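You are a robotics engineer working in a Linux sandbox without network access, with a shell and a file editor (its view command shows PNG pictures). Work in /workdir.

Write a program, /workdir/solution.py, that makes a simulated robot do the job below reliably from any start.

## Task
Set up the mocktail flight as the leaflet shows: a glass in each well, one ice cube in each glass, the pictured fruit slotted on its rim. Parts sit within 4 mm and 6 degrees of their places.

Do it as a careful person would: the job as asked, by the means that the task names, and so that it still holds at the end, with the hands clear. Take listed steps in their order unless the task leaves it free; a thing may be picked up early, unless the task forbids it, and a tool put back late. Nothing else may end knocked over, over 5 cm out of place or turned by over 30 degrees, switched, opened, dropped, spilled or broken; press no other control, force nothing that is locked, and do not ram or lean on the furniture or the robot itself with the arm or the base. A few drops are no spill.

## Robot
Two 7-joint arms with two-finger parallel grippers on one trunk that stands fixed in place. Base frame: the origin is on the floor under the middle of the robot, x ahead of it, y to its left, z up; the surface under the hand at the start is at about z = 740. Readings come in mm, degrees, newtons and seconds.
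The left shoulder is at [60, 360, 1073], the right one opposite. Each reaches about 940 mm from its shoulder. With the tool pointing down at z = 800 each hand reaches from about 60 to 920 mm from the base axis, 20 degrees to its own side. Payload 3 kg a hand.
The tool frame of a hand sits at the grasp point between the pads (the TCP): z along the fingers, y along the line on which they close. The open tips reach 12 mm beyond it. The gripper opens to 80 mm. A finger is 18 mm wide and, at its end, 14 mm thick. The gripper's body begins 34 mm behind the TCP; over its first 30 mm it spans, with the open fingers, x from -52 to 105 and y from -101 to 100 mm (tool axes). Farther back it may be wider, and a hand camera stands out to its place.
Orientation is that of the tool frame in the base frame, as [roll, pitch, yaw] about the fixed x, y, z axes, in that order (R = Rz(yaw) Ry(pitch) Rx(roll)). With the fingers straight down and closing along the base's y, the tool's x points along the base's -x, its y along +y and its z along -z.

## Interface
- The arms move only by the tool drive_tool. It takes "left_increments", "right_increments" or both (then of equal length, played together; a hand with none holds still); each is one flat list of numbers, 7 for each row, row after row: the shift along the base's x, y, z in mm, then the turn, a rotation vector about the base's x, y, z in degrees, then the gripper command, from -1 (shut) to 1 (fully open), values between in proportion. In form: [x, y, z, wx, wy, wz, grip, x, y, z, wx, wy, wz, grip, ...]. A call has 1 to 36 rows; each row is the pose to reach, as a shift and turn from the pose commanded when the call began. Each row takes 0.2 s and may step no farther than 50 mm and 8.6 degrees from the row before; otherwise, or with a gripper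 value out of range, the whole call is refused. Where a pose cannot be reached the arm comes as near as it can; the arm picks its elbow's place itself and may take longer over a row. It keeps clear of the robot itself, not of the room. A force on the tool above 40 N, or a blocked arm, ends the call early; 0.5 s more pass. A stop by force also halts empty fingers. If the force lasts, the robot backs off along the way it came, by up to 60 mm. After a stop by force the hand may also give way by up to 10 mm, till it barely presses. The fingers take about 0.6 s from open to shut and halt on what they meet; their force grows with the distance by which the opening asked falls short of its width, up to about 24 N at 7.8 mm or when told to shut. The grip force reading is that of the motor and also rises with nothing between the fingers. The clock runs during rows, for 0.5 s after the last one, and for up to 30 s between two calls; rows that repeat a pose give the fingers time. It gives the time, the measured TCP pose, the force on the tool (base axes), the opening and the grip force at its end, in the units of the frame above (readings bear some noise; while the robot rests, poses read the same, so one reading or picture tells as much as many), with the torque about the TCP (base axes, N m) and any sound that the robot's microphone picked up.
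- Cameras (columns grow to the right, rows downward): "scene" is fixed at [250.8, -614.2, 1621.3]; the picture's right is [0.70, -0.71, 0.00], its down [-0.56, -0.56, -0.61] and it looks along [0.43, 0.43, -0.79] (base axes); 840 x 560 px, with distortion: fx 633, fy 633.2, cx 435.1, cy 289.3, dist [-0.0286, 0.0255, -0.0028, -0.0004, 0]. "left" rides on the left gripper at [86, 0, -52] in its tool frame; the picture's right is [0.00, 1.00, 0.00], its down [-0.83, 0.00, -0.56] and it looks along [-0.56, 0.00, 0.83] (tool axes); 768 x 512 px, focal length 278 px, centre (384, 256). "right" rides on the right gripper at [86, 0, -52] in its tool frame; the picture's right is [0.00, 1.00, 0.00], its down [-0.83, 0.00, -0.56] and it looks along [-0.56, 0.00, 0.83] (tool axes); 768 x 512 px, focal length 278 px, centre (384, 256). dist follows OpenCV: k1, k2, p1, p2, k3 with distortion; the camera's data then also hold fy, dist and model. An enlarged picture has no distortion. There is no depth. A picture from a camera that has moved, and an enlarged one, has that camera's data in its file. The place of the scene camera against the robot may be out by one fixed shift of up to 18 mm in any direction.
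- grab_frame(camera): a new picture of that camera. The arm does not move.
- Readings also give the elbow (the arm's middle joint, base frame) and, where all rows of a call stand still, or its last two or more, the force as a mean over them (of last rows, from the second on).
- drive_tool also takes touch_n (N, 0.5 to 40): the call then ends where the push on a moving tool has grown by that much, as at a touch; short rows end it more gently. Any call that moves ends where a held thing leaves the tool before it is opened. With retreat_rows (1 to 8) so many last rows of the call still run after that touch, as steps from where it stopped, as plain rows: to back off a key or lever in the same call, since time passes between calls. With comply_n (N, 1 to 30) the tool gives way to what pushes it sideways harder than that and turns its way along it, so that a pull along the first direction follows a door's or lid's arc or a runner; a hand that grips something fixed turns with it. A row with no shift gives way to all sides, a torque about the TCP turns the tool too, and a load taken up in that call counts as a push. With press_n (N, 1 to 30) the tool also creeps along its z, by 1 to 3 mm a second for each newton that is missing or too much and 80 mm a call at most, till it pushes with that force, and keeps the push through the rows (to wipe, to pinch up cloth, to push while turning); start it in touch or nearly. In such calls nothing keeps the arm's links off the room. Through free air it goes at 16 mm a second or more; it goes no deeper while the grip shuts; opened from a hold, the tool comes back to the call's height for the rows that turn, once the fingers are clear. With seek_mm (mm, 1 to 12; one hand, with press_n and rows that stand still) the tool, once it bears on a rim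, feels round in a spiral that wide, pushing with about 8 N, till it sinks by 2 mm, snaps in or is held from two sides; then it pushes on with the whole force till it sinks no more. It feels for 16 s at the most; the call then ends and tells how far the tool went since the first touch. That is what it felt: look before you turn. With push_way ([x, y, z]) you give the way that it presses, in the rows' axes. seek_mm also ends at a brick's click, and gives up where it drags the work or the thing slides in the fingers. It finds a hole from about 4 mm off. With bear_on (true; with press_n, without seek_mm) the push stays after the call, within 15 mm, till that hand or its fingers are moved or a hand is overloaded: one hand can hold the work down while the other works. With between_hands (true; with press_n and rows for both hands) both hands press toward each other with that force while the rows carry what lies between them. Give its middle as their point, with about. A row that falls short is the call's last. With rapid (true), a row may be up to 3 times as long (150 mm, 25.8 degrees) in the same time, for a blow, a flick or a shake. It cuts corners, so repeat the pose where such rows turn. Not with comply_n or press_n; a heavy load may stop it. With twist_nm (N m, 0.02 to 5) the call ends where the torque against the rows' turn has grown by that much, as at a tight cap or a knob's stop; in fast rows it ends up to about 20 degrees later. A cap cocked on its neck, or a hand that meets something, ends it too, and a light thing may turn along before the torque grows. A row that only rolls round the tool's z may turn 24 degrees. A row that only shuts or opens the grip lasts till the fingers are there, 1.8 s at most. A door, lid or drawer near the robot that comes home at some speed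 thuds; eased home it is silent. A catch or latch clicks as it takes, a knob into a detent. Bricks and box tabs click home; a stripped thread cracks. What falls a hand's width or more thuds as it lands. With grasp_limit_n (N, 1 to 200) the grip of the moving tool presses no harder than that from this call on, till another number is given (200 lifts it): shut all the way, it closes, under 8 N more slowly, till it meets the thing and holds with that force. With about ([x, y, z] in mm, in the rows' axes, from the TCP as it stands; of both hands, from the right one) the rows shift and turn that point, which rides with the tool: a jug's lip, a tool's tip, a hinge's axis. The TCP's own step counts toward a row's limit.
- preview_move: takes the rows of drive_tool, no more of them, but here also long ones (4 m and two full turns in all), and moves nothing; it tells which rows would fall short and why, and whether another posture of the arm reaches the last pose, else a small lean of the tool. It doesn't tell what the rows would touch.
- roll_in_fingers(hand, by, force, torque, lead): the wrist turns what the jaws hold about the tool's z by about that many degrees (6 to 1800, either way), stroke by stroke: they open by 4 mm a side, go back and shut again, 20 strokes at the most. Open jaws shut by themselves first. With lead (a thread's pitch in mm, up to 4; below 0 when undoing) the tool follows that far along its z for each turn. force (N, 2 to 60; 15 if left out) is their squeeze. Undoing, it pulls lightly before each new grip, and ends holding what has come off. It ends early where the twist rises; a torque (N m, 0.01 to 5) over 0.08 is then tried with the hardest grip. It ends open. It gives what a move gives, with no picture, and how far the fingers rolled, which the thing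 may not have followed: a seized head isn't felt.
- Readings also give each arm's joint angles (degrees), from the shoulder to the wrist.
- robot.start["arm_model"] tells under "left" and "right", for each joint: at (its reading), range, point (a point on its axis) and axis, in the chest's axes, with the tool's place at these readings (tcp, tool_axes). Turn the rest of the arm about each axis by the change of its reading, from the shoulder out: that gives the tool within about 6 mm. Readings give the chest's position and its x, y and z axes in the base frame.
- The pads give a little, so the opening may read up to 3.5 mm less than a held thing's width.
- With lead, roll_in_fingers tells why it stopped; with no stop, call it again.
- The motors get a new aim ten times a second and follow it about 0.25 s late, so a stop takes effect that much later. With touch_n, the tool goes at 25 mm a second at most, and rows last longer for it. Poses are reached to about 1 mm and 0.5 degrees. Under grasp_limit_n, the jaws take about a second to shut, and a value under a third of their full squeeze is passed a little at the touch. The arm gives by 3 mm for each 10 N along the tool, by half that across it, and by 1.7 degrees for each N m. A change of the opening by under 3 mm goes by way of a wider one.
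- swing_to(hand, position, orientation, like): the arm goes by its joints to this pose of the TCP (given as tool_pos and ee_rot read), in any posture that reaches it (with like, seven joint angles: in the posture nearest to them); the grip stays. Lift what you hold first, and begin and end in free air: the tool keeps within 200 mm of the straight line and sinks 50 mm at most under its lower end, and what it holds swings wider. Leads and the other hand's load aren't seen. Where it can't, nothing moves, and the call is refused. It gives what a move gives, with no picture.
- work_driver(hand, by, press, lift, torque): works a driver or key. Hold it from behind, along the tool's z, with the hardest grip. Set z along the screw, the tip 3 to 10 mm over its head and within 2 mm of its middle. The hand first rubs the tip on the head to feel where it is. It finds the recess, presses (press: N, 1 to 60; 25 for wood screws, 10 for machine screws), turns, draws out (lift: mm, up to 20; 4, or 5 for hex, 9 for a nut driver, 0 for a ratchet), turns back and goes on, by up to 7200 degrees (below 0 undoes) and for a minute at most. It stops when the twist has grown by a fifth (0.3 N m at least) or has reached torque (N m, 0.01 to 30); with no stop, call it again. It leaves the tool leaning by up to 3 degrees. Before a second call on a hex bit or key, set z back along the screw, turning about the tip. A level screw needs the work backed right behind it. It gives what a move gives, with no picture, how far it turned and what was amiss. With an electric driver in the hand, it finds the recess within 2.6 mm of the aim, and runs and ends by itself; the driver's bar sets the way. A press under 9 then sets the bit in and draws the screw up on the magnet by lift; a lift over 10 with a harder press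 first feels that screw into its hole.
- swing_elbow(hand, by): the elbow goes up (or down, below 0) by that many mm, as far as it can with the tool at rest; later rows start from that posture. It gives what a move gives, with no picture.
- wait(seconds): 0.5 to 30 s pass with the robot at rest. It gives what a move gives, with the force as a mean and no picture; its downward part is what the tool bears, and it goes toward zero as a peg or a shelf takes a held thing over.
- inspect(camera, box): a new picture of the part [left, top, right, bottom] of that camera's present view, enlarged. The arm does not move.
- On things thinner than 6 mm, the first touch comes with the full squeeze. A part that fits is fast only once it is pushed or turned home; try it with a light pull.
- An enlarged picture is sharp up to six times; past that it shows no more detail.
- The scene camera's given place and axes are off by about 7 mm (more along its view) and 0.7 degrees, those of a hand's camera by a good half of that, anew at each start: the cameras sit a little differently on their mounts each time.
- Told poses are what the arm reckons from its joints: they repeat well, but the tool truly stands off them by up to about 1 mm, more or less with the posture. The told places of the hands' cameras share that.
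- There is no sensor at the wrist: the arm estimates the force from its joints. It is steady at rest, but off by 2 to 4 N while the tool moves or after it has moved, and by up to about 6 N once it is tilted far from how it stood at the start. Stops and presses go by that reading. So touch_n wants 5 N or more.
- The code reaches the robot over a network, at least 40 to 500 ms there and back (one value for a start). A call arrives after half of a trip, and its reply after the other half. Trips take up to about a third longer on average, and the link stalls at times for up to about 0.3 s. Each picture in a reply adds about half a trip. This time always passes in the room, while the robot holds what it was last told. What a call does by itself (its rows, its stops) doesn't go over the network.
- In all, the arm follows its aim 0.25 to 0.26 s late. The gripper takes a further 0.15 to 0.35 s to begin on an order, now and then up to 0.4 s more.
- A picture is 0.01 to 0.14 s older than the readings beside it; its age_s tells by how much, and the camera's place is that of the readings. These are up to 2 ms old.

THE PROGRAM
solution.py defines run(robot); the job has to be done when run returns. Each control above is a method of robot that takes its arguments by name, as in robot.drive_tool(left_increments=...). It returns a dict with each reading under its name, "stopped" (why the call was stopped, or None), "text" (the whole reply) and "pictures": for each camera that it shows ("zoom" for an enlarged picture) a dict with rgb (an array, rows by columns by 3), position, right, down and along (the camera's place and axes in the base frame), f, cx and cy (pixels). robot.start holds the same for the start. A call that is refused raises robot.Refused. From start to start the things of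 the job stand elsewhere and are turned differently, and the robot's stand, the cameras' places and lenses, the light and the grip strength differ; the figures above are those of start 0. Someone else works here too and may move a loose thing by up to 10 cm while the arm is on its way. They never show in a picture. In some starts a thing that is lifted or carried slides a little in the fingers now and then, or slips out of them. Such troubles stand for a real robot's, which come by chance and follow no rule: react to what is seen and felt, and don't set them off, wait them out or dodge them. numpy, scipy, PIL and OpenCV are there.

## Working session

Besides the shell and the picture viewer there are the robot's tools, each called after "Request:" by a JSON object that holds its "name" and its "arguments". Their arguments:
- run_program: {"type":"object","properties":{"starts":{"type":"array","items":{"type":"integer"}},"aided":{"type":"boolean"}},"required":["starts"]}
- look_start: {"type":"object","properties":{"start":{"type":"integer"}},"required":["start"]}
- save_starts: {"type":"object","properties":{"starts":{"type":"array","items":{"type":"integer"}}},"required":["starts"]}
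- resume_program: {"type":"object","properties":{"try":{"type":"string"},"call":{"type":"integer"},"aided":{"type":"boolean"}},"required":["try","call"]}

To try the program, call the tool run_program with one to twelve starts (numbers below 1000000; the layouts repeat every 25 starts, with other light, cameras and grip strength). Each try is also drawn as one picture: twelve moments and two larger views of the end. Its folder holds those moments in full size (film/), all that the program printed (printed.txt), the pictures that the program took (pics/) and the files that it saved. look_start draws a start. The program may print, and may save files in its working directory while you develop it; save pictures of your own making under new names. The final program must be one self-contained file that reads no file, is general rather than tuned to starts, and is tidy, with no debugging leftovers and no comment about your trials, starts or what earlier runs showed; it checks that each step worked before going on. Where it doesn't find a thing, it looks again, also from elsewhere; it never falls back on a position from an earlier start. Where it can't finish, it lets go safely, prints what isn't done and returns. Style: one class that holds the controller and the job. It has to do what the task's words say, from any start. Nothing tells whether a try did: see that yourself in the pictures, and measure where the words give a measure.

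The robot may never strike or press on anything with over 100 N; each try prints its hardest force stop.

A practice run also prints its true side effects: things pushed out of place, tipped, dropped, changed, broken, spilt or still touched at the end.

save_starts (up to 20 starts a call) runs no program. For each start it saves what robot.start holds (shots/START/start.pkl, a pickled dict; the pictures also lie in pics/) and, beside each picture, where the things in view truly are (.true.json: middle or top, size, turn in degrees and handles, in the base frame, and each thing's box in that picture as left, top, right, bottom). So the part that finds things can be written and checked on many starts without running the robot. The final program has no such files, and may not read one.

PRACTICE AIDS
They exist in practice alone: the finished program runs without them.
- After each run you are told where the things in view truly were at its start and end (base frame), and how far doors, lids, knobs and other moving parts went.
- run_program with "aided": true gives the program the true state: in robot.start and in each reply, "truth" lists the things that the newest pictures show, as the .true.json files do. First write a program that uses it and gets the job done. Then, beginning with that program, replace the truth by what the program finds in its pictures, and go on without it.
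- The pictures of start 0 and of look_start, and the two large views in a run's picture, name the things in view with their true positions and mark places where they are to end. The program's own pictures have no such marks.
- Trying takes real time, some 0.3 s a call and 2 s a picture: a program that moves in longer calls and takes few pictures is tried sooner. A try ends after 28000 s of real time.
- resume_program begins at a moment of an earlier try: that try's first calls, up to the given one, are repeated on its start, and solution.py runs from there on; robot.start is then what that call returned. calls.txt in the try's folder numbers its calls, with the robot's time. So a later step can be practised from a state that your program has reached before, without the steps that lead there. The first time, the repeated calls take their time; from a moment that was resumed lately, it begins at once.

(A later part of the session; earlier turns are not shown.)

```bash
cd /workdir; cat dev/p2_see.py
```

```text
    # ---------------------------------------------------------------- pictures

    def make_view(self, hand, picture, tool, width):
        """A picture with its corrected camera and a mask of what the own hand leaves free."""
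        mount = self.mount[hand]
        view = Record(hand=hand, picture=picture, tool=tool, width=width, rgb=np.asarray(picture["rgb"], np.float32),
                      eye=to_world(tool, mount.pos), axes=(tool.rot @ mount.rot).T,
                      f=picture["f"], centre=np.array([picture["cx"], picture["cy"]]) - 0.5)
        view = self.corrected(view, self.camera_fix[hand])
        view.free = np.pad(np.ones(np.subtract(view.rgb.shape[:2], 8), np.uint8), 4)
        palm_row = self.project(view, to_world(tool, [[20, 0, -34], [24, 0, -60]]))[:, 1].min()
        view.free[max(0, int(palm_row) - 4):] = 0
        for block in self.finger_blocks(width):
            view = self.without(view, to_world(tool, block))
        return view

    def remade(self, view):
        return self.make_view(view.hand, view.picture, view.tool, view.width)

    def balanced(self, view):
        """The view with its colour cast taken out, going by the table's blue top."""
        points = lattice(range(590, 900, 10), range(-560, 561, 10), (TABLE,))
        colours = sample(view.rgb, self.project(view, points[self.shown(view, points)])[None])[0]
        warmth = self.warmth(colours)
        blue = np.median(colours[warmth <= np.percentile(warmth, 40)], axis=0) + 1
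        return Record(**{**vars(view), "rgb": view.rgb * np.float32(TABLE_HUE) * blue[1] / blue})

    @staticmethod
    def whitened(view):
        """The view in greys that are the lighter the whiter a thing is, which sets ice off from all but glare."""
        red, green, blue = cv2.split(view.rgb)
        whiteness = 1.5 * cv2.min(cv2.min(red, green), blue) - 0.5 * cv2.max(cv2.max(red, green), blue)
        glare = cv2.erode(np.uint8(np.min(view.picture["rgb"], axis=-1) > 235), np.ones((9, 9)))
        return Record(**{**vars(view), "rgb": cv2.merge([np.maximum(whiteness, 0)] * 3), "free": view.free & (1 - glare)})

    @staticmethod
    def corrected(view, fix):
        return Record(**{**vars(view), "eye": view.eye + fix[:3] @ view.axes, "axes": turn(fix[3:]) @ view.axes})

    @staticmethod
    def unmasked(view):
        return Record(**{**vars(view), "free": np.ones_like(view.free)})

    def without(self, view, corners):
        """The view with the hull of these corners masked out."""
        hull = cv2.convexHull(np.round(self.project(view, corners)).astype(np.int32))
        free = cv2.polylines(cv2.fillConvexPoly(view.free.copy(), hull, 0), [hull], True, 0, 7)
        return Record(**{**vars(view), "free": free})

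    def look(self, hand, at=None, zoom=2.0):
        """A new view from the hand's camera, enlarged round a point if one is given."""
        if at is None:
            picture = self.robot.grab_frame(camera=hand)["pictures"][hand]
        else:
            mount = self.mount[hand]
            ray = to_local(mount, to_local(self.tool(hand), at))
            half = mount.size / 2 / zoom
            middle = np.clip(mount.size / 2 + mount.f * ray[:2] / ray[2], half, mount.size - half)
            box = [int(v) for v in (*(middle - half), *(middle + half))]
            picture = self.robot.inspect(camera=hand, box=box)["pictures"]["zoom"]
        return self.make_view(hand, picture, self.tool(hand), self.state[hand + "_grip_width"])

    @staticmethod
    def project(view, points):
        rays = (points - view.eye) @ view.axes.T
        return view.centre + view.f * rays[..., :2] / np.maximum(rays[..., 2:], 1.0)

    def shown(self, view, points):
        return sample(view.free, self.project(view, points)[None])[0] > 0

    def colour_at(self, view, points):
        return np.median(sample(view.rgb, self.project(view, points)[None])[0], axis=0)

    @staticmethod
    def plane(xs, ys, z, cell):
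        x, y = np.meshgrid(np.arange(*xs, cell), np.arange(*ys, cell), indexing="ij")
        return np.stack([x, y, np.full(x.shape, z)], -1)

    def mosaic(self, views, z):
        """The level plane z in colour, each cell from the view most nearly above it."""
        cells = self.plane(MAP_X, MAP_Y, z, MAP_CELL)
        image, nearest = np.zeros(cells.shape, np.float32), np.full(cells.shape[:2], np.inf)
        for view in views:
            pixels = self.project(view, cells)
            distance = np.linalg.norm((cells - view.eye)[..., :2], axis=-1)
            better = (sample(view.free, pixels) > 0) & (distance < nearest)
            image[better] = sample(cv2.GaussianBlur(view.rgb, (0, 0), 1.0), pixels)[better]
            nearest[better] = distance[better]
        return cells, image

    @staticmethod
    def warmth(rgb):
        return np.log((rgb[..., 0] + 5) / (rgb[..., 2] + 5))

    # ---------------------------------------------------------------- shapes

    @staticmethod
    def finger_blocks(width):
        blocks = []
        for side in (-1, 1):
            pad = lattice((-9, 9), (-0.5, 15), (-6, 12))
            shank = np.vstack([lattice((-10, 10), (7, 16), (-6,)), lattice((-11, 11), (14, 28), (-28, -36))])
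            blocks += [(block + [0, width / 2, 0]) * [1, side, 1] for block in (pad, shank)]
        return blocks

    @staticmethod
    def fruit_profile(kind):
        """The convex outline of a fruit in its middle plane."""
        fruit = FRUITS[kind]
        if fruit.wedge:
            across = np.linspace(-fruit.radius, fruit.radius, 11)
            top = [(0, y, 18 - 6 * (y / fruit.radius) ** 2) for y in across]
            return np.array([(0, -8.5, -30), *top, (0, 8.5, -30)])
        angles = np.radians(np.linspace(-168, 168, 29))
        return np.stack([0 * angles, fruit.radius * np.sin(angles), fruit.radius * np.cos(angles) - 3], 1)

    def corners(self, kind):
        """Points whose hull is the part."""
        if kind == "glass":
            return np.vstack([circle([0, 0, 0], GLASS_RADIUS + 0.5), circle([0, 0, -GLASS_HEIGHT], 24)])
        if kind == "cube":
            corner = CUBE_HALF + CUBE_ROUNDING * (unit(lattice((0, 1), (0, 1), (0, 1))[1:]) - 1)
            return np.vstack([corner * signs for signs in lattice((-1, 1), (-1, 1), (-1, 1))])
        return np.vstack([self.fruit_profile(kind) + [side * FRUIT_HALF_THICKNESS, 0, 0] for side in (-1, 1)])

    @staticmethod
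    def silhouette(corners, eye):
        along = unit(corners.mean(0) - eye)
        right = unit(np.cross(along, [0.31, 0.83, 0.17]))
        rays = (corners - eye) @ np.array([right, np.cross(along, right), along]).T
        flat = (1000 * rays[:, :2] / rays[:, 2:]).astype(np.float32)
        return corners[cv2.convexHull(flat, clockwise=True, returnPoints=False)[:, 0]]

    @staticmethod
    def averted(rows, eye):
        """Those points of a top edge whose wall is turned away from the eye, so that the edge is sharp."""
        outward = np.cross(rows[:, 3:6], UP)
        return rows[((rows[:, :3] - eye) * outward).sum(1) > -5]

    def edges_of(self, kind, eye):
        """The edges that a thing shows to an eye, both in the thing's frame."""
        if kind == "glass":
            inner, outer = (circle([0, 0, 0], radius, 40) for radius in RIM_RADII)
            return np.vstack([curve(inner, LIGHTER, 4), curve(outer, DARKER, 4)])
        if kind == "cube":
            return curve(self.silhouette(self.corners(kind), eye), LIGHTER, 1.5)
        if kind == "board":
            x, y = BOARD_HALF
            rows = [self.averted(curve([(-x, -y, 0), (x, -y, 0), (x, y, 0), (-x, y, 0)], WARMER, 9), eye)]
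            for well in range(6):
                hole = circle([WELL_PITCH * (well - 2.5), WELL_Y, 0], WELL_RADIUS, 24)
                rows.append(self.averted(curve(hole[::-1], (0.8, 0.5, 0.2), 6), eye))
            round_pictures = ((0, 14.4, (0, 0.8, 0.6)), (2, 14.9, (0, 1, 0)),
                              (3, 14.5, (-0.6, 0.8, 0)), (4, 14.6, (0, 0.7, 0.7)))
            for well, radius, tint in round_pictures:
                rows.append(curve(circle([WELL_PITCH * (well - 2.5), PICTURE_Y, 0.7], radius, 24), tint, 6))
            return np.vstack(rows)
        if kind == "rack":
            x, y = RACK_HALF
            top = FIN_TOP - RACK_TOP
            rows = [self.averted(curve([(-x, -y, 0), (x, -y, 0), (x, y, 0), (-x, y, 0)], (0.9, 0.3, -0.2), 4), eye)]
            for fin, side in product(FIN_YS, (-1.5, 1.5)):
                ends = [(-FIN_HALF, fin + side, top), (FIN_HALF, fin + side, top)]
                rows.append(self.averted(curve(ends if side < 0 else ends[::-1], ANY, 6, closed=False), eye))
            return np.vstack(rows)
        outline = curve(self.silhouette(self.corners(kind), eye), ANY, 2)
        rows = [outline[(abs(outline[:, 1]) > 5) | (outline[:, 2] > 0)]]
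        if abs(eye[0]) > 0.2 * np.linalg.norm(eye):
            face = [np.sign(eye[0]) * FRUIT_HALF_THICKNESS, 0, 0]
            mouth = self.fruit_profile(kind)[0, 2]
            slot = [(0, -4.6, mouth), (0, -2.1, mouth + 6), (0, -2.1, 0),
                    (0, 2.1, 0), (0, 2.1, mouth + 6), (0, 4.6, mouth)]
            rows.append(curve(np.add(slot, face), ANY, 2, closed=False))
        return np.vstack(rows)

    @staticmethod
    def pad_edges():
        """The edges of the black pads of the fully open fingers, in the tool frame."""
        lines = (((8.8, 49.3, 7), (8.8, 49.3, -5)), ((7, 47.75, -6), (-7, 47.75, -6)),
                 ((-8.8, 47.5, -5.4), (-8.8, 42.5, -5.4)), ((6.5, 42.5, 11.5), (6.5, 48.5, 11.5)))
        return np.vstack([curve(np.multiply(ends, [1, side, 1])[::-side], DARKER, 1.2, closed=False)
                          for ends in lines for side in (-1, 1)])

    # ---------------------------------------------------------------- fitting shapes to pictures

    def trace(self, view, frame, rows):
        """Where edge rows fall in the picture, and the direction there toward their outside."""
        pixels = self.project(view, to_world(frame, rows[:, :3]))
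        along = unit(self.project(view, to_world(frame, rows[:, :3] + 0.3 * rows[:, 3:6])) - pixels)
        return pixels, np.stack([-along[:, 1], along[:, 0]], 1)

    @staticmethod
    def contrast(change, tints):
        return np.where(tints.any(-1), (change * tints).sum(-1), np.linalg.norm(change, axis=-1))

    def find_edges(self, view, frame, rows, reach):
        """For each edge row, the best edge in the picture within reach (mm) across it."""
        pixels, outward = self.trace(view, frame, rows)
        scale = view.f / np.median((to_world(frame, rows[:, :3]) - view.eye) @ view.axes[2])
        span = max(1.5, reach * scale)
        steps = np.arange(-np.ceil(span) - 2, np.ceil(span) + 2.1, 0.5)
        lines = pixels[:, None] + outward[:, None] * steps[:, None]
        along = outward[:, None, ::-1] * [1, -1]
        profiles = sum(sample(view.rgb, lines + k * along) for k in (-1.5, 0, 1.5)) / 3
        change = -10 * gaussian_filter1d(profiles, 2, axis=1, order=1)
        strength = self.contrast(change, rows[:, None, 6:])
        peaks = (strength >= np.roll(strength, 1, 1)) & (strength >= np.roll(strength, -1, 1))
        merit = np.where(peaks & (abs(steps) <= span), strength * np.exp(-0.7 * (steps / span) ** 2), 0)
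        best = np.clip(merit.argmax(1), 1, len(steps) - 2)
        before, top, after = (strength[np.arange(len(best)), best + k] for k in (-1, 0, 1))
        offset = steps[best] + 0.25 * np.clip((before - after) / (before - 2 * top + after - 1e-6), -1, 1)
        seen = sample(view.free, pixels[None])[0] > 0
        sharp = seen & (merit.max(1) > 0) & (top > 7)
        return Record(pixels=pixels + outward * offset[:, None], outward=outward, span=span, scale=scale, seen=seen, sharp=sharp,
                      close=sharp & (abs(offset) < max(1.1, 0.7 * scale)))

    def align(self, scene, start, spread, reach):
        """Parameters for which scene(parameters), a list of view, frame and edge rows, meets the pictures' edges."""
        found = [self.find_edges(*sight, reach) for sight in scene(start)]

        def gaps(parameters):
            return np.concatenate([
                ((self.project(view, to_world(frame, rows[:, :3])) - edges.pixels) * edges.outward).sum(1)[edges.sharp]
                for (view, frame, rows), edges in zip(scene(parameters), found)])

        gap = gaps(start)
        slopes = np.stack([(gaps(start + 0.01 * way) - gap) / 0.01 for way in np.eye(len(start))], 1)
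        tolerance = np.concatenate([np.full(edges.sharp.sum(), edges.span / 4) for edges in found])
        trust = np.concatenate([np.full(edges.sharp.sum(), 12 / len(edges.sharp) / max(0.3, 0.15 * edges.scale) ** 2)
                                for edges in found])
        step = np.zeros(len(start))
        for slack in (4, 2, 1, 1, 1):
            weighted = slopes.T * trust / (1 + ((gap + slopes @ step) / (slack * tolerance)) ** 2)
            step = -np.linalg.solve(weighted @ slopes + np.diag(spread ** -2), weighted @ gap + start * spread ** -2)
        return start + step

    @staticmethod
    def blurred(view, blur):
        """The view prepared for a search that tolerates errors of so many pixels."""
        return Record(**{**vars(view), "rgb": cv2.GaussianBlur(view.rgb, (0, 0), 0.6 * blur), "blur": blur})

    def search(self, view, frame, rows, shifts):
        """Edge contrast of a shape in a blurred view, for each of many shifts."""
        outward = self.trace(view, frame, rows)[1] * 1.2 * view.blur
        pixels = self.project(view, to_world(frame, rows[:, :3]) + shifts[:, None])
        change = sample(view.rgb, pixels - outward) - sample(view.rgb, pixels + outward)
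        seen = sample(view.free, pixels) > 0
        return (np.tanh(self.contrast(change, rows[:, 6:]) / 45) * seen).sum(1) / np.maximum(seen.sum(1), len(rows) / 3)

    def fit(self, view, thing, within=0.0, yaws=(0,), spread=(20, 20, 0.01, 0.01, 0.01, 20), squash=1.0):
        """The thing where the view shows it, with the share of its edges that were found as its quality.

        It is sought so far round and at these turns; spread tells how freely it may shift and turn from there.
        """
        def edges_shown(pose):
            return self.edges_of(thing.kind, to_local(pose, view.eye)) * [1, squash, 1, 1, squash, 1, 1, 1, 1]

        if thing.kind == "cube":
            view = self.whitened(view)
        if within:
            step = max(1.0, within / 14)
            shifts = lattice(*[np.arange(-within, within + 0.1, step)] * 2, (0,))
            soft = self.blurred(view, max(1.2, 0.7 * step * view.f / np.linalg.norm(thing.pos - view.eye)))
            trials = []
            for yaw in yaws:
                trial = Record(kind=thing.kind, pos=thing.pos, rot=yawed(yaw) @ thing.rot)
                merit = self.search(soft, trial, edges_shown(trial), shifts)
                trial.pos, trial.merit = thing.pos + shifts[merit.argmax()], merit.max()
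                trials.append(trial)
            thing = max(trials, key=lambda trial: trial.merit)

        def posed(change):
            return Record(kind=thing.kind, pos=thing.pos + change[:3], rot=turn(change[3:]) @ thing.rot, well=None)

        change = np.zeros(6)
        for reach in (2.2, 1.4, 0.8):
            rows = edges_shown(posed(change))
            change = self.align(lambda c: [(view, posed(c), rows)], change, np.array(spread, float), reach)
        result = posed(change)
        edges = self.find_edges(view, result, rows, 1.1)
        result.seen = edges.seen.mean()
        result.quality = edges.close.sum() / max(edges.seen.sum(), 20)
        return result

    # ---------------------------------------------------------------- finding things

    def find_rectangle(self, cells, likeness, half, kind):
        """The rectangle of this size that is most like on the inside and least on the outside of each side."""
        size = int(np.hypot(*likeness.shape))
        a, b = (int(round(h / MAP_CELL)) for h in half)
        best = None
        for yaw in np.arange(0, 180, 1.5):
            warp = cv2.getRotationMatrix2D((likeness.shape[1] / 2, likeness.shape[0] / 2), -yaw, 1)
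            warp[:, 2] += (size - np.array(likeness.shape[::-1])) / 2
            turned = cv2.warpAffine(likeness.astype(np.float32), warp, (size, size))
            sides = []
            for axis, reach, band in ((0, a, cv2.blur(turned, (2 * b - 9, 3))), (1, b, cv2.blur(turned, (3, 2 * a - 9)))):
                step = np.roll(band, 2, axis) - np.roll(band, -2, axis)
                sides += [np.roll(step, -reach, axis), -np.roll(step, reach, axis)]
            merit = (sum(sides) + np.minimum(sides[0], sides[1]) + np.minimum(sides[2], sides[3])) / 6
            _, top, _, spot = cv2.minMaxLoc(merit)
            if best is None or top > best.quality:
                column, row = cv2.invertAffineTransform(warp) @ [*spot, 1]
                best = thing_at(kind, cells[0, 0] + MAP_CELL * np.array([row, column, 0]), wrap(yaw, 180))
                best.quality = top
        return best

    def calibrate_on_pads(self, view):
        """A first correction of a hand's camera, from where it sees its own finger pads."""
        shifts = lattice(np.arange(-13, 13.1), np.arange(-13, 13.1), np.arange(-21, 21.1, 1.5))
        merit = self.search(self.blurred(self.unmasked(view), 3.0), view.tool, self.pad_edges(), -shifts @ view.axes)
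        self.camera_fix[view.hand] = self.camera_fix[view.hand] + [*shifts[merit.argmax()], 0, 0, 0]

    def calibrate_on_board(self, views, pad_views):
        """Corrects both cameras and the board's pose together, from the pads and the board's edges."""
        first = {hand: 3 + 6 * k for k, hand in enumerate(SIDE)}
        sights = [(view, self.edges_of("board", to_local(self.board, view.eye))) for view in views]
        pads, pad_views = self.pad_edges(), [self.unmasked(view) for view in pad_views]

        def board(p):
            return thing_at("board", self.board.pos + [p[0], p[1], 0], yaw_of(self.board.rot) + p[2])

        def scene(p):
            def fixed(view):
                return self.corrected(view, p[first[view.hand]:][:6])
            return ([(fixed(view), board(p), rows) for view, rows in sights]
                    + [(fixed(view), view.tool, pads) for view in pad_views])

        p = np.zeros(15)
        for reach in (5, 3, 2, 1, 0.7):
            p = self.align(scene, p, np.array([20, 20, 5] + [5, 5, 5, 0.5, 0.5, 0.5] * 2), reach)
        self.board = board(p)
        for hand in SIDE:
            self.camera_fix[hand] = self.camera_fix[hand] + p[first[hand]:][:6]

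    def best_fit(self, views, thing, **options):
        """The best fit among the views that show the thing most fully and squarely, marked down if no other agrees."""
        def merit(view):
            rows = self.edges_of(thing.kind, to_local(thing, view.eye))
            return self.shown(view, to_world(thing, rows[:, :3])).mean() - apart(view.eye, thing.pos) / 1500

        fits = []
        for view in sorted(views, key=merit)[::-1][:4]:
            fits.append(self.fit(view, thing, **options))
            best = max(fits, key=lambda fit: fit.quality + 0.3 * fit.seen)
            if len(fits) > 1 and best.quality < 0.5:
                break
        second = max((fit.quality for fit in fits if fit is not best and apart(fit.pos, best.pos) < 4), default=0.3)
        best.quality = (2 * best.quality + second) / 3
        return best

    def find_board(self, views):
        cells, image = self.mosaic(views, BOARD_TOP)
        rough = self.find_rectangle(cells, np.clip((self.warmth(image) - 0.2) / 0.3, 0, 1), BOARD_HALF, "board")
        ways = [thing_at("board", rough.pos, yaw_of(rough.rot) + half_turn) for half_turn in (0, 180)]
        if self.placed:
            ways = [max(ways, key=lambda way: way.rot[:, 0] @ self.board.rot[:, 0])]
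        board = max((self.best_fit(views, way, within=6, yaws=(-1, 0, 1)) for way in ways), key=lambda b: b.quality)
        return board if rough.quality > 0.25 and board.quality > 0.35 else None

    def find_furnishings(self, views):
        """Notes the table's outline, the rack, the tray and the leaflet."""
        cells, image = self.mosaic(views, RACK_TOP)
        warmth, light = self.warmth(image), image.mean(-1)
        inner = (abs(cells[..., 0] - 780) < 200) & (abs(cells[..., 1]) < 450) & (light > 0)
        cloth = np.percentile(warmth[inner], 30)
        blue = cv2.morphologyEx(np.uint8((warmth < cloth + 0.14) & (light > 0)), cv2.MORPH_OPEN, np.ones((7, 7)))
        rows, columns = (np.flatnonzero(blue.mean(axis) > 0.2)[[0, -1]] for axis in (1, 0))
        self.table = cells[rows, columns, :2]
        on_table = self.edge_room(cells) > 6
        beside_board = (abs(to_local(self.board, cells)[..., :2]) > np.add(BOARD_HALF, 6)).any(-1)
        bare = np.clip((warmth - cloth - 0.08) / 0.2, 0, 1) * on_table * beside_board
        shade = np.log((image[..., 0] + 5) / np.median(image[..., 0][blue > 0]))

        rough = self.find_rectangle(cells, bare * np.clip(shade / 0.3 + 0.3, 0, 1), RACK_HALF, "rack")
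        rack = self.best_fit(views, rough, within=6, yaws=(-2, -1, 0, 1, 2))
        if rough.quality > 0.25 and rack.quality > 0.35:
            self.rack = rack

        behind = cells[..., 0] > self.board.pos[0] + 40
        paper = cv2.morphologyEx(((bare > 0.6) & (shade > 0.35) & behind).astype(np.uint8), cv2.MORPH_OPEN, np.ones((5, 5)))
        count, labels, stats, _ = cv2.connectedComponentsWithStats(cv2.dilate(paper, np.ones((3, 3))))
        if count > 1 and stats[1:, cv2.CC_STAT_WIDTH].max() > 60:
            sheet = labels == 1 + stats[1:, cv2.CC_STAT_AREA].argmax()
            columns = np.flatnonzero(sheet.any(0))
            front = cells[sheet[:, columns].argmax(0), columns]
            middle = front[len(front) // 4:-(len(front) // 4)]
            line = np.polyfit(middle[:, 1], middle[:, 0], 1)
            foot = front[abs(np.polyval(line, front[:, 1]) - front[:, 0]) < 12]
            if len(foot) > 40:
                self.leaflet = thing_at("leaflet", foot.mean(0), -np.degrees(np.arctan(line[0])))
                self.leaflet.half_width = apart(foot[0], foot[-1]) / 2 + 4

        metal = np.clip((warmth - cloth - 0.08) / 0.1, 0, 1) * on_table * beside_board
        if self.rack:
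            metal *= (abs(to_local(self.rack, cells)[..., :2]) > np.add(RACK_HALF, 6)).any(-1)
        if self.leaflet:
            metal *= to_local(self.leaflet, cells)[..., 0] < -10
        tray = self.find_rectangle(cells, metal, TRAY_HALF, "tray")
        if tray.quality > 0.2:
            self.tray = tray

    def spots(self, view, z, channel, radii, merit_of, least):
        """Places on the plane z where the picture, read at these radii all round, has the sought look."""
        reach = 1.3 * (view.eye[2] - z)
        cells = self.plane(view.eye[0] + np.array([-0.7, 0.8]) * reach, view.eye[1] + np.array([-1, 1]) * reach, z, 1.0)
        pixels = self.project(view, cells)
        image = np.log(sample(cv2.GaussianBlur(channel, (0, 0), 0.6), pixels) + 12)
        image[sample(view.free, pixels) == 0] = np.nan
        merit = np.zeros(image.shape)
        for direction in circle([0, 0, 0], 1, 24)[:, :2]:
            rings = [np.roll(image, tuple(-np.round(direction * radius).astype(int)), (0, 1)) for radius in radii]
            merit += np.nan_to_num(np.clip(merit_of(*rings), -0.3, 1)) / 24
        return cells[(merit > least) & (merit == maximum_filter(merit, 21))]

    @staticmethod
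    def distinct(things, gap):
        kept = []
        for thing in sorted(things, key=lambda t: -t.quality):
            if all(apart(thing.pos, other.pos) > gap for other in kept):
                kept.append(thing)
        return kept

    def edge_room(self, points):
        """How far points lie inside the table's edge."""
        return np.minimum(points[..., :2] - self.table[0], self.table[1] - points[..., :2]).min(-1)

    def ground(self, point):
        """Height of the surface on which a thing at this place lies."""
        for base, half, z in ((self.board, BOARD_HALF, BOARD_TOP), (self.rack, RACK_HALF, RACK_TOP),
                              (self.tray, TRAY_HALF, TRAY_FLOOR)):
            if base and (abs(to_local(base, point)[:2]) < half).all():
                return z
        return TABLE

    def find_glasses(self, views):
        """The glasses that stand on the table, or on the board beside its wells, by their dark rims."""
        def rim_merit(inside, rim, outside):
            return (np.minimum(inside, outside) - rim) / 0.2

        rough = [thing_at("glass", spot) for view in views for z in (TABLE, BOARD_TOP)[:1 + ("glass" in self.astray)]
                 for spot in self.spots(view, z + GLASS_HEIGHT, view.rgb.mean(-1), (20.5, 24, 27.5), rim_merit, 0.4)
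                 if self.edge_room(spot) > 0 and abs(self.ground(spot) - z) < 10]
        fits = [self.best_fit(views, glass, within=4) for glass in self.distinct(rough, 5)]
        return self.distinct([glass for glass in fits if glass.quality > 0.6], 45)

    def is_icy(self, view, cube):
        colour = self.colour_at(view, to_world(cube, lattice((-6, 0, 6), (-6, 0, 6), (8,))))
        return colour.min() > 0.68 * colour.max() and colour.min() > 60

    def find_cubes(self, views):
        """The cubes that lie in the open, as small white patches."""
        def patch_merit(middle, inside, outside):
            return (np.minimum(middle, inside) - outside) / 0.7

        rough = []
        for view in views:
            whiteness = cv2.GaussianBlur(view.rgb.min(-1), (0, 0), 1.5)
            rough += [thing_at("cube", at_height(spot, self.ground(spot) + CUBE_HALF[2]))
                      for spot in self.spots(view, TABLE + 13, whiteness, (0, 7, 21), patch_merit, 0.33)
                      if self.edge_room(spot) > -10 and self.is_icy(view, thing_at("cube", spot - 3 * UP))]
        fits = [self.best_fit(views, cube, within=7, yaws=range(-45, 45, 10)) for cube in self.distinct(rough, 7)]
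        return self.distinct([cube for cube in fits if cube.quality > 0.87], 20)

    def fruit_likeness(self, view, fruit, shifts):
        """How well the colours of peel and flesh suit this fruit, for each shift of it; not a number where hidden."""
        profile = self.fruit_profile(fruit.kind)
        top = profile[(abs(profile[:, 1]) < 17) & (profile[:, 2] > 0)]
        eye = unit(to_local(fruit, view.eye))
        face = [np.sign(eye[0]) * FRUIT_HALF_THICKNESS, 0, 0]
        patches = ((np.vstack([top + [x, 0, 0] for x in (-2, 2)]), FRUITS[fruit.kind].peel, eye[2] > 0.5),
                   (np.vstack([top * share + face for share in (0.3, 0.55)]), FRUITS[fruit.kind].flesh, abs(eye[0]) > 0.4))
        likeness = []
        for points, colour, faces_eye in patches:
            pixels = self.project(view, to_world(fruit, points) + shifts[:, None])
            match = self.colour_match(sample(view.rgb, pixels), colour).mean(1)
            likeness.append(np.where(faces_eye & (sample(view.free, pixels) > 0).all(1), match, np.nan))
        return likeness

    @staticmethod
    def colour_match(rgb, colour):
        """Near one where the hue is that of the colour, with leeway in brightness and saturation."""
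        off = cv2.cvtColor(np.float32(rgb) / 255, cv2.COLOR_RGB2HSV) - colour
        leeway = 25 if colour[0] > 70 else 13
        return np.exp(-(wrap(off[..., 0], 360) / leeway) ** 2 - (off[..., 1] / 0.3) ** 2 - (off[..., 2] / 0.45) ** 2)

    def find_fruits(self, views):
        """The fruit on the rack's fins, by their colours and outlines."""
        if not self.rack:
            return []
        shifts = np.outer(np.arange(-FIN_HALF, FIN_HALF + 1), self.rack.rot[:, 0])
        found = []
        for kind, y in product(filter(self.wanted, FRUITS), FIN_YS):
            fruit = thing_at(kind, at_height(to_world(self.rack, [0, y, 0]), FIN_TOP), yaw_of(self.rack.rot))
            looks = np.array([self.fruit_likeness(view, fruit, shifts)
                              for view in views if apart(view.eye, fruit.pos) < 380])
            merit = ((np.nansum(looks, 0) + 0.1) / (np.isfinite(looks).sum(0) + 0.3)).prod(0)
            for peak in np.flatnonzero((merit > 0.06) & (merit == maximum_filter(merit, 15))):
                fit = self.best_fit(views, thing_at(kind, fruit.pos + shifts[peak], yaw_of(fruit.rot)), within=4)
                if fit.quality > 0.55:
                    found.append((merit[peak] * fit.quality ** 2, fit))
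        fruits = []
        for _, fit in sorted(found, key=lambda pair: -pair[0]):
            if all(fit.kind != other.kind and apart(fit.pos, other.pos) > 14 for other in fruits):
                fruits.append(fit)
        return fruits
```

```bash
cd /workdir; cat dev/p3_plan.py
```

```text
    # ---------------------------------------------------------------- planning

    @staticmethod
    def body_points():
        """Points on the hand behind its fingers, in the tool's frame."""
        blocks = (((-19, 19), (-102, 102), (-48, -34), 7), ((-23, 23), (-102, 102), (-100, -55), 9),
                  ((-52, -31), (-18, 18), (-82, -47), 6), ((20, 64), (-24, 24), (-95, -55), 10),
                  ((64, 110), (-24, 24), (-95, -38), 8), ((-45, 45), (-45, 45), (-207, -105), 15))
        points = []
        for *spans, spacing in blocks:
            block = lattice(*(np.linspace(a, b, round((b - a) / spacing) + 1) for a, b in spans))
            points.append(block[((block == block.min(0)) | (block == block.max(0))).any(1)])
        return np.vstack(points)

    @staticmethod
    def finger_points(opening):
        x, out, z, side = lattice((-9, -3, 3, 9), (0, 0.33, 0.67, 1), np.arange(12, -31, -6), (-1, 1)).T
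        y = opening / 2 + 15 * out + np.interp(z, (-30, -6), (13, 0))
        return np.stack([x, side * y, z], 1)

    @staticmethod
    def wrist_points(hand, pos, rot):
        """Points under the wrist, which is wide on its inner side, for the postures that the arm may choose."""
        along = rot[:, 2]
        flange = pos - HAND_LENGTH * along
        across = unit(np.cross(flange - SHOULDER * [1, SIDE[hand], 1], along))
        balls = np.outer((0, -45, -90), SIDE[hand] * across) - WRIST_OFFSET * np.cross(along, across)
        balls = np.vstack([balls @ turn(SIDE[hand] * swing * along).T for swing in (-20, 10, 40, 70)])
        underside = unit(np.vstack([-UP, circle(-UP, 0.6, 6), circle(-UP, 2.5, 10)]))
        return (flange + balls[:, None] + WRIST_RADIUS * underside).reshape(-1, 3)

    def well(self, index, z=WELL_FLOOR, along=0.0):
        return to_world(self.board, [WELL_PITCH * (index - 2.5) + along, WELL_Y, z - BOARD_TOP])

    def place_for(self, kind, index):
        """The part as the leaflet shows it at this well."""
        rim = WELL_FLOOR + GLASS_HEIGHT
        z = rim - GLASS_DEPTH + CUBE_HALF[2] if kind == "cube" else rim
        place = thing_at(kind, self.well(index, z, FRUIT_SEAT * (kind in FRUITS)), wrap(yaw_of(self.board.rot) + 90, 180))
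        place.well = index
        return place

    def block_of(self, part):
        if part.kind == "glass" and lean_of(part.rot) < 15:
            return [*part.pos[:2], 0, 0, 0, GLASS_RADIUS + 0.5, part.pos[2]]
        level = thing_at(part.kind, part.pos, yaw_of(part.rot))
        corners = to_local(level, to_world(part, self.corners(part.kind)))
        low, high = corners.min(0), corners.max(0)
        return self.block_on(level, (low + high)[:2] / 2, (high - low)[:2] / 2, part.pos[2] + high[2])

    @staticmethod
    def block_on(frame, middle, half, top):
        return [*to_world(frame, [*middle, 0])[:2], yaw_of(frame.rot), *half, 0, top]

    def board_blocks(self):
        return [self.block_on(self.board, (0, 0), BOARD_HALF, BOARD_TOP),
                self.block_on(self.board, (-BOARD_HALF[0] - HANDLE_HALF[0], 0), HANDLE_HALF, BOARD_TOP)]

    def furnishing_blocks(self):
        """Upright blocks round all but the board and the parts: x, y, yaw, two half sizes, rounding and top."""
        blocks = [[800, side * (max(side * self.table[:, 1]) + 230), 0, 600, 200, 0, 1500] for side in (-1, 1)]
        if self.rack:
            blocks.append(self.block_on(self.rack, (0, 0), RACK_HALF, RACK_TOP))
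            blocks += [self.block_on(self.rack, (0, y), (FIN_HALF, 2), FIN_TOP) for y in FIN_YS]
        if self.tray:
            x, y = TRAY_HALF
            blocks.append(self.block_on(self.tray, (0, 0), TRAY_HALF, TABLE))
            for a, b in product((-1, 1), (-1, 1)):
                rim = (((x - 3, 0), (5, y - 14)), ((0, y - 3), (x - 14, 5)), ((x - 9, y - 9), (5, 5)))
                blocks += [self.block_on(self.tray, np.multiply(middle, (a, b)), half, TRAY_TOP) for middle, half in rim]
        if self.leaflet:
            blocks += [self.block_on(self.leaflet, (back + 100, 0), (100, self.leaflet.half_width), TABLE + height)
                       for back, height in ((-4, 45), (22, 100), (54, 260))]
        return blocks

    def obstacles(self, but=None):
        parts = [part for part in self.loose if part is not but]
        parts += [self.place_for(*key) for key in self.placed if not (but and key == (but.kind, but.well))]
        return np.array(self.furnishing_blocks() + self.board_blocks() + [self.block_of(part) for part in parts])

    @staticmethod
    def room_beside(points, blocks):
        """Level distance of each point from each block, below zero over it."""
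        dx, dy = (points[:, None, k] - blocks[:, k] for k in (0, 1))
        cos, sin = np.cos(np.radians(blocks[:, 2])), np.sin(np.radians(blocks[:, 2]))
        a, b = abs(cos * dx + sin * dy) - blocks[:, 3], abs(cos * dy - sin * dx) - blocks[:, 4]
        return np.hypot(np.maximum(a, 0), np.maximum(b, 0)) + np.minimum(np.maximum(a, b), 0) - blocks[:, 5]

    def clearance(self, points, blocks):
        beside, above = self.room_beside(points, blocks), points[:, 2:] - blocks[:, 6]
        return np.hypot(np.maximum(beside, 0), np.maximum(above, 0)).min(initial=99)

    def strain(self, hand, pos, rot):
        """Zero for a pose that the arm takes with ease, rising toward its limits, and infinite beyond them."""
        arm = pos - SHOULDER * [1, SIDE[hand], 1]
        along = rot[:, 2]
        flange = arm - HAND_LENGTH * along
        wrist = flange - WRIST_OFFSET * unit(flange - flange @ along * along)
        span = np.linalg.norm(wrist)
        at_wrist = np.arccos(np.clip((FOREARM ** 2 + span ** 2 - UPPER_ARM ** 2) / (2 * FOREARM * span), -1, 1))
        bend = np.degrees(np.arccos(wrist @ along / span) - at_wrist) - FOREARM_KINK
        outward = SIDE[hand] * (self.winding(hand, rot) - np.degrees(np.arctan2(arm[1], arm[0])))
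        sideways = abs(along @ unit(np.cross(UP, arm)))
        shares = np.array([(span - 685) / 27, (-19 - bend) / 10, (-12 - outward) / 10,
                           (outward - 30) / 170, (sideways - 0.3) / 0.27])
        return np.inf if shares.max() > 1 else 2 * (np.maximum(shares, 0) ** 2).sum()

    @staticmethod
    def width_of(kind):
        if kind in FRUITS:
            return 2 * FRUITS[kind].radius
        return {"glass": 2 * GLASS_RADIUS, "cube": 2 * CUBE_HALF[0], "web": WELL_PITCH - 2 * WELL_RADIUS}[kind]

    @staticmethod
    def fingertip_drop(rot, opening=0.0):
        return -(lattice((-9, 9), (-opening / 2 - 10, opening / 2 + 10), (12,)) @ rot[2]).min()

    def ways_to_hold(self, part, purpose):
        """Heading, tilt, height of the tool over the part's origin, opening and drawback of each possible grip."""
        width, yaw = self.width_of(part.kind), wrap(yaw_of(part.rot), 180)
        for tilt in TILTS:
            drop = self.fingertip_drop(tool_rot(0, tilt))
            if part.kind == "glass":
                yield from ((heading, tilt, -4, width + 14, 0) for heading in range(-96, 97, 6))
            elif part.kind == "web":
                yield yaw, tilt, drop - 6.5, width + 16, 0
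            elif part.kind in FRUITS:
                yield yaw, tilt, 15.5 if FRUITS[part.kind].wedge else 5, width + 12, 0
            elif purpose == "slide":
                if not 0 < tilt < 24:
                    yield from ((heading, tilt, CUBE_HALF[2] + drop, 6, 0) for heading in range(-120, 121, 10))
            else:
                slants, depths = ((0, -12, 12, -24, 24), (15, 7)) if purpose == "pick" else ((0,), (15,))
                for side, slant, depth in product(range(0, 360, 90), slants, depths):
                    rise, opening = CUBE_HALF[2] + drop - depth, width + 11 + abs(slant) / 3.3
                    yield yaw + side + slant, tilt, rise, opening, abs(slant) / 2 + (depth < 10) * (3 + tilt / 10)

    def all_grips(self, part, blocks, purpose):
        """The grips for which a hand has room and reach where the part is, the cheapest first."""
        rim = WELL_FLOOR + GLASS_HEIGHT
        over_glass = part.well is not None and part.kind != "glass"
        near = blocks[(self.room_beside(part.pos[None], blocks)[0] < 200) & (blocks[:, 6] > (rim + 8) * over_glass)]
        grips = []
        for heading, tilt, rise, opening, drawback in self.ways_to_hold(part, purpose):
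            rot, pos = tool_rot(heading, tilt), at_height(part.pos, rim + 17 if over_glass else part.pos[2] + rise)
            strains = {hand: max(self.strain(hand, pos, rot), self.strain(hand, at_height(pos, rim + 88), rot)) for hand in SIDE}
            if min(strains.values()) == np.inf:
                continue
            hand_room = self.clearance(np.vstack([self.body, self.finger_points(opening)]) @ rot.T + pos, near)
            for hand in (hand for hand in SIDE if strains[hand] < np.inf):
                room = min(hand_room, self.clearance(self.wrist_points(hand, pos, rot), blocks))
                cost = drawback + strains[hand] + (max(0, 11 - room) / 4) ** 2 + abs(tilt - 30) / 30
                if room > 2.5:
                    grips.append(Record(hand=hand, heading=heading, tilt=tilt, rise=rise, opening=opening, cost=cost))
        return sorted(grips, key=lambda grip: grip.cost)

    def grips(self, part, blocks, purpose):
        """The best grip for each hand and tilt."""
        return {(grip.hand, grip.tilt): grip for grip in self.all_grips(part, blocks, purpose)[::-1]}

    def grip_to_turn(self, glass, angle):
        """A grip in which the glass can be turned in its well, and how much of the angle it allows."""
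        grips = self.all_grips(glass, self.obstacles(but=glass), "pick")
        pairs = [(a, b) for a in grips for b in grips if (a.hand, a.tilt) == (b.hand, b.tilt)]
        if not pairs:
            raise RuntimeError("no hand has room to turn the glass")
        a, b = min(pairs, key=lambda pair: pair[0].cost + pair[1].cost + abs(pair[1].heading - pair[0].heading - angle) / 3)
        return a, np.clip(angle, b.heading - a.heading - 3, b.heading - a.heading + 3)

    @staticmethod
    def link(picks, puts):
        """The cheapest two grips, one to pick up and one to put down, that share hand and tilt."""
        legs = [Record(pick=picks[key], put=puts[key], cost=picks[key].cost + puts[key].cost) for key in picks if key in puts]
        return min(legs, key=lambda leg: leg.cost, default=Record(cost=np.inf))

    def resting_places(self, part, blocks):
        """Free places where the part can stand for a while: on the table, or for a fruit on the rack."""
        if part.kind in FRUITS:
            places = [thing_at(part.kind, at_height(to_world(self.rack, [x, y, 0]), FIN_TOP), yaw_of(self.rack.rot))
                      for x in (-36, 0, 36) for y in FIN_YS if self.rack]
            return [place for place in places if all(apart(place.pos, other.pos) > 25 for other in self.loose)]
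        spots = lattice(range(560, 821, 15), range(-330, 331, 15), (TABLE,))
        room = self.room_beside(spots, blocks).min(1) - self.width_of(part.kind) / 2
        merit = np.minimum(room, 55) - 0.25 * abs(spots[:, 1]) - 0.1 * abs(spots[:, 0] - 690)
        chosen = []
        for k in np.argsort(-merit):
            if room[k] > 16 and self.edge_room(spots[k]) > 50 and all(apart(spots[k], spot) > 44 for spot in chosen):
                chosen.append(spots[k])
        return [thing_at(part.kind, spot - UP * self.corners(part.kind)[:, 2].min()) for spot in chosen[:14]]

    def plan(self, parts, goal):
        """The part that is best taken to the goal, and its way there as pairs of leg and place."""
        puts = self.grips(goal, self.obstacles(), "put")
        picks = [self.grips(part, self.obstacles(but=part), "pick") for part in parts]
        legs = [self.link(grips, puts) for grips in picks]
        plans = [Record(part=part, way=[(leg, goal)], cost=leg.cost) for part, leg in zip(parts, legs)]
        blocks = self.obstacles(but=parts[0] if len(parts) == 1 else None)
        for tried, rest in enumerate(self.resting_places(goal, blocks)):
            if min(plan.cost for plan in plans) < RELAY_COST + tried:
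                break
            there = self.grips(rest, blocks, "put")
            onward = self.link(there, puts)
            for part, grips in zip(parts, picks):
                leg = self.link(grips, there)
                plans.append(Record(part=part, way=[(leg, rest), (onward, goal)], cost=leg.cost + onward.cost + RELAY_COST))
        return self.cheapest(plans)

    @staticmethod
    def cheapest(plans):
        best = min(plans, key=lambda plan: plan.cost, default=Record(cost=np.inf))
        if best.cost == np.inf:
            raise RuntimeError("no hand has room and reach for it")
        return best

    def is_near(self, part, points, gap):
        return self.clearance(points, np.array([self.block_of(part)])) < gap

    def plan_aside(self, parts, swept):
        """The part that is best moved out of a space, and its way to a resting place."""
        plans = []
        for part in parts:
            blocks = self.obstacles(but=part)
            picks = self.grips(part, blocks, "pick")
            for rest in [rest for rest in self.resting_places(part, blocks) if not self.is_near(rest, swept, 15)][:4]:
                leg = self.link(picks, self.grips(rest, blocks, "put"))
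                plans.append(Record(part=part, way=[(leg, rest)], cost=leg.cost))
        return self.cheapest(plans)

    def pick_cost(self, part, blocks):
        return min((grip.cost for grip in self.all_grips(part, blocks, "put")), default=np.inf)

    def plan_slide(self, cubes):
        """Where no cube can be gripped squarely and with ease: the one that is best slid to where it can, or None."""
        best = Record(cost=min(self.pick_cost(cube, self.obstacles(but=cube)) for cube in cubes), part=None)
        for cube in cubes if best.cost > 2.5 else ():
            blocks = self.obstacles(but=cube)
            higher = blocks[blocks[:, 6] > self.ground(cube.pos) + 1]
            touches = {(grip.hand, grip.heading, grip.tilt): grip for grip in self.all_grips(cube, blocks, "slide")}
            for distance, direction in product((15, 30, 50, 75, 105, 140), circle([0, 0, 0], 1, 12)):
                place = Record(kind="cube", pos=cube.pos + distance * direction, rot=cube.rot, well=None)
                track = np.linspace(cube.pos, place.pos, distance // 5 + 1)[1:]
                swept = (track[:, None] + self.corners("cube") @ cube.rot.T).reshape(-1, 3)
                if (self.room_beside(swept, higher).min() < 0.5
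                        or self.edge_room(place.pos) < min(40, self.edge_room(cube.pos) - 0.5)
                        or any(self.ground(point) != self.ground(cube.pos) for point in track)):
                    continue
                cost = SLIDE_COST + distance / 50
                cost += self.pick_cost(place, blocks) if cost < best.cost else 0
                for end in self.all_grips(place, blocks, "slide") if cost < best.cost else ():
                    start = touches.get((end.hand, end.heading, end.tilt))
                    if start and cost + max(start.cost, end.cost) / 3 < best.cost:
                        best = Record(part=cube, grip=start, place=place, cost=cost + max(start.cost, end.cost) / 3)
        return best if best.part else None

    def plan_pull(self, pull):
        """The web by which the board is best pulled, the grip on it, and points of the space that arm and board sweep."""
        outline = to_world(self.board, lattice(np.linspace(-1, 1, 55), (-1, 1), (-1,)) * [*BOARD_HALF, 19])
        fixed = np.array(self.furnishing_blocks() + [self.block_of(part) for part in self.loose if part.kind in FRUITS])
        plans = []
        for between in (0.5, 1.5, 2.5, 3.5, 4.5):
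            web = thing_at("web", self.well(between, BOARD_TOP), yaw_of(self.board.rot) + 90)
            for grip in self.all_grips(web, fixed, "pick"):
                pos, rot = web.pos + grip.rise * UP, tool_rot(grip.heading, grip.tilt)
                points = np.vstack([self.body @ rot.T + pos, self.wrist_points(grip.hand, pos, rot), outline])
                swept = np.vstack([points - [back, 0, 0] for back in np.linspace(0, pull, 4)])
                in_the_way = sum(self.is_near(part, swept, 5) for part in self.loose)
                if self.clearance(swept, fixed) > 2:
                    plans.append(Record(web=web, grip=grip, swept=swept, cost=grip.cost + 3 * abs(between - 2.5) + 2 * in_the_way))
        return self.cheapest(plans)

    def reach_cost(self, pull):
        """The strain at the worst well, were the board so much nearer."""
        places = [self.place_for(kind, index) for index, fruit in enumerate(FRUITS) for kind in ("cube", fruit)]
        poses = [(at_height(place.pos, TABLE + 100) - [pull, 0, 0], tool_rot(yaw_of(place.rot), 38)) for place in places]
        return max(min(self.strain(hand, *pose) for hand in SIDE) for pose in poses)

    def pull_needed(self):
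        """How far the board has to come toward the robot for every well to be in easy reach."""
        if self.reach_cost(0) < 1.6:
            return 0
        return next((pull for pull in range(15, 91, 3) if self.reach_cost(pull) < (1.0 if pull < 45 else np.inf)), 45)
```

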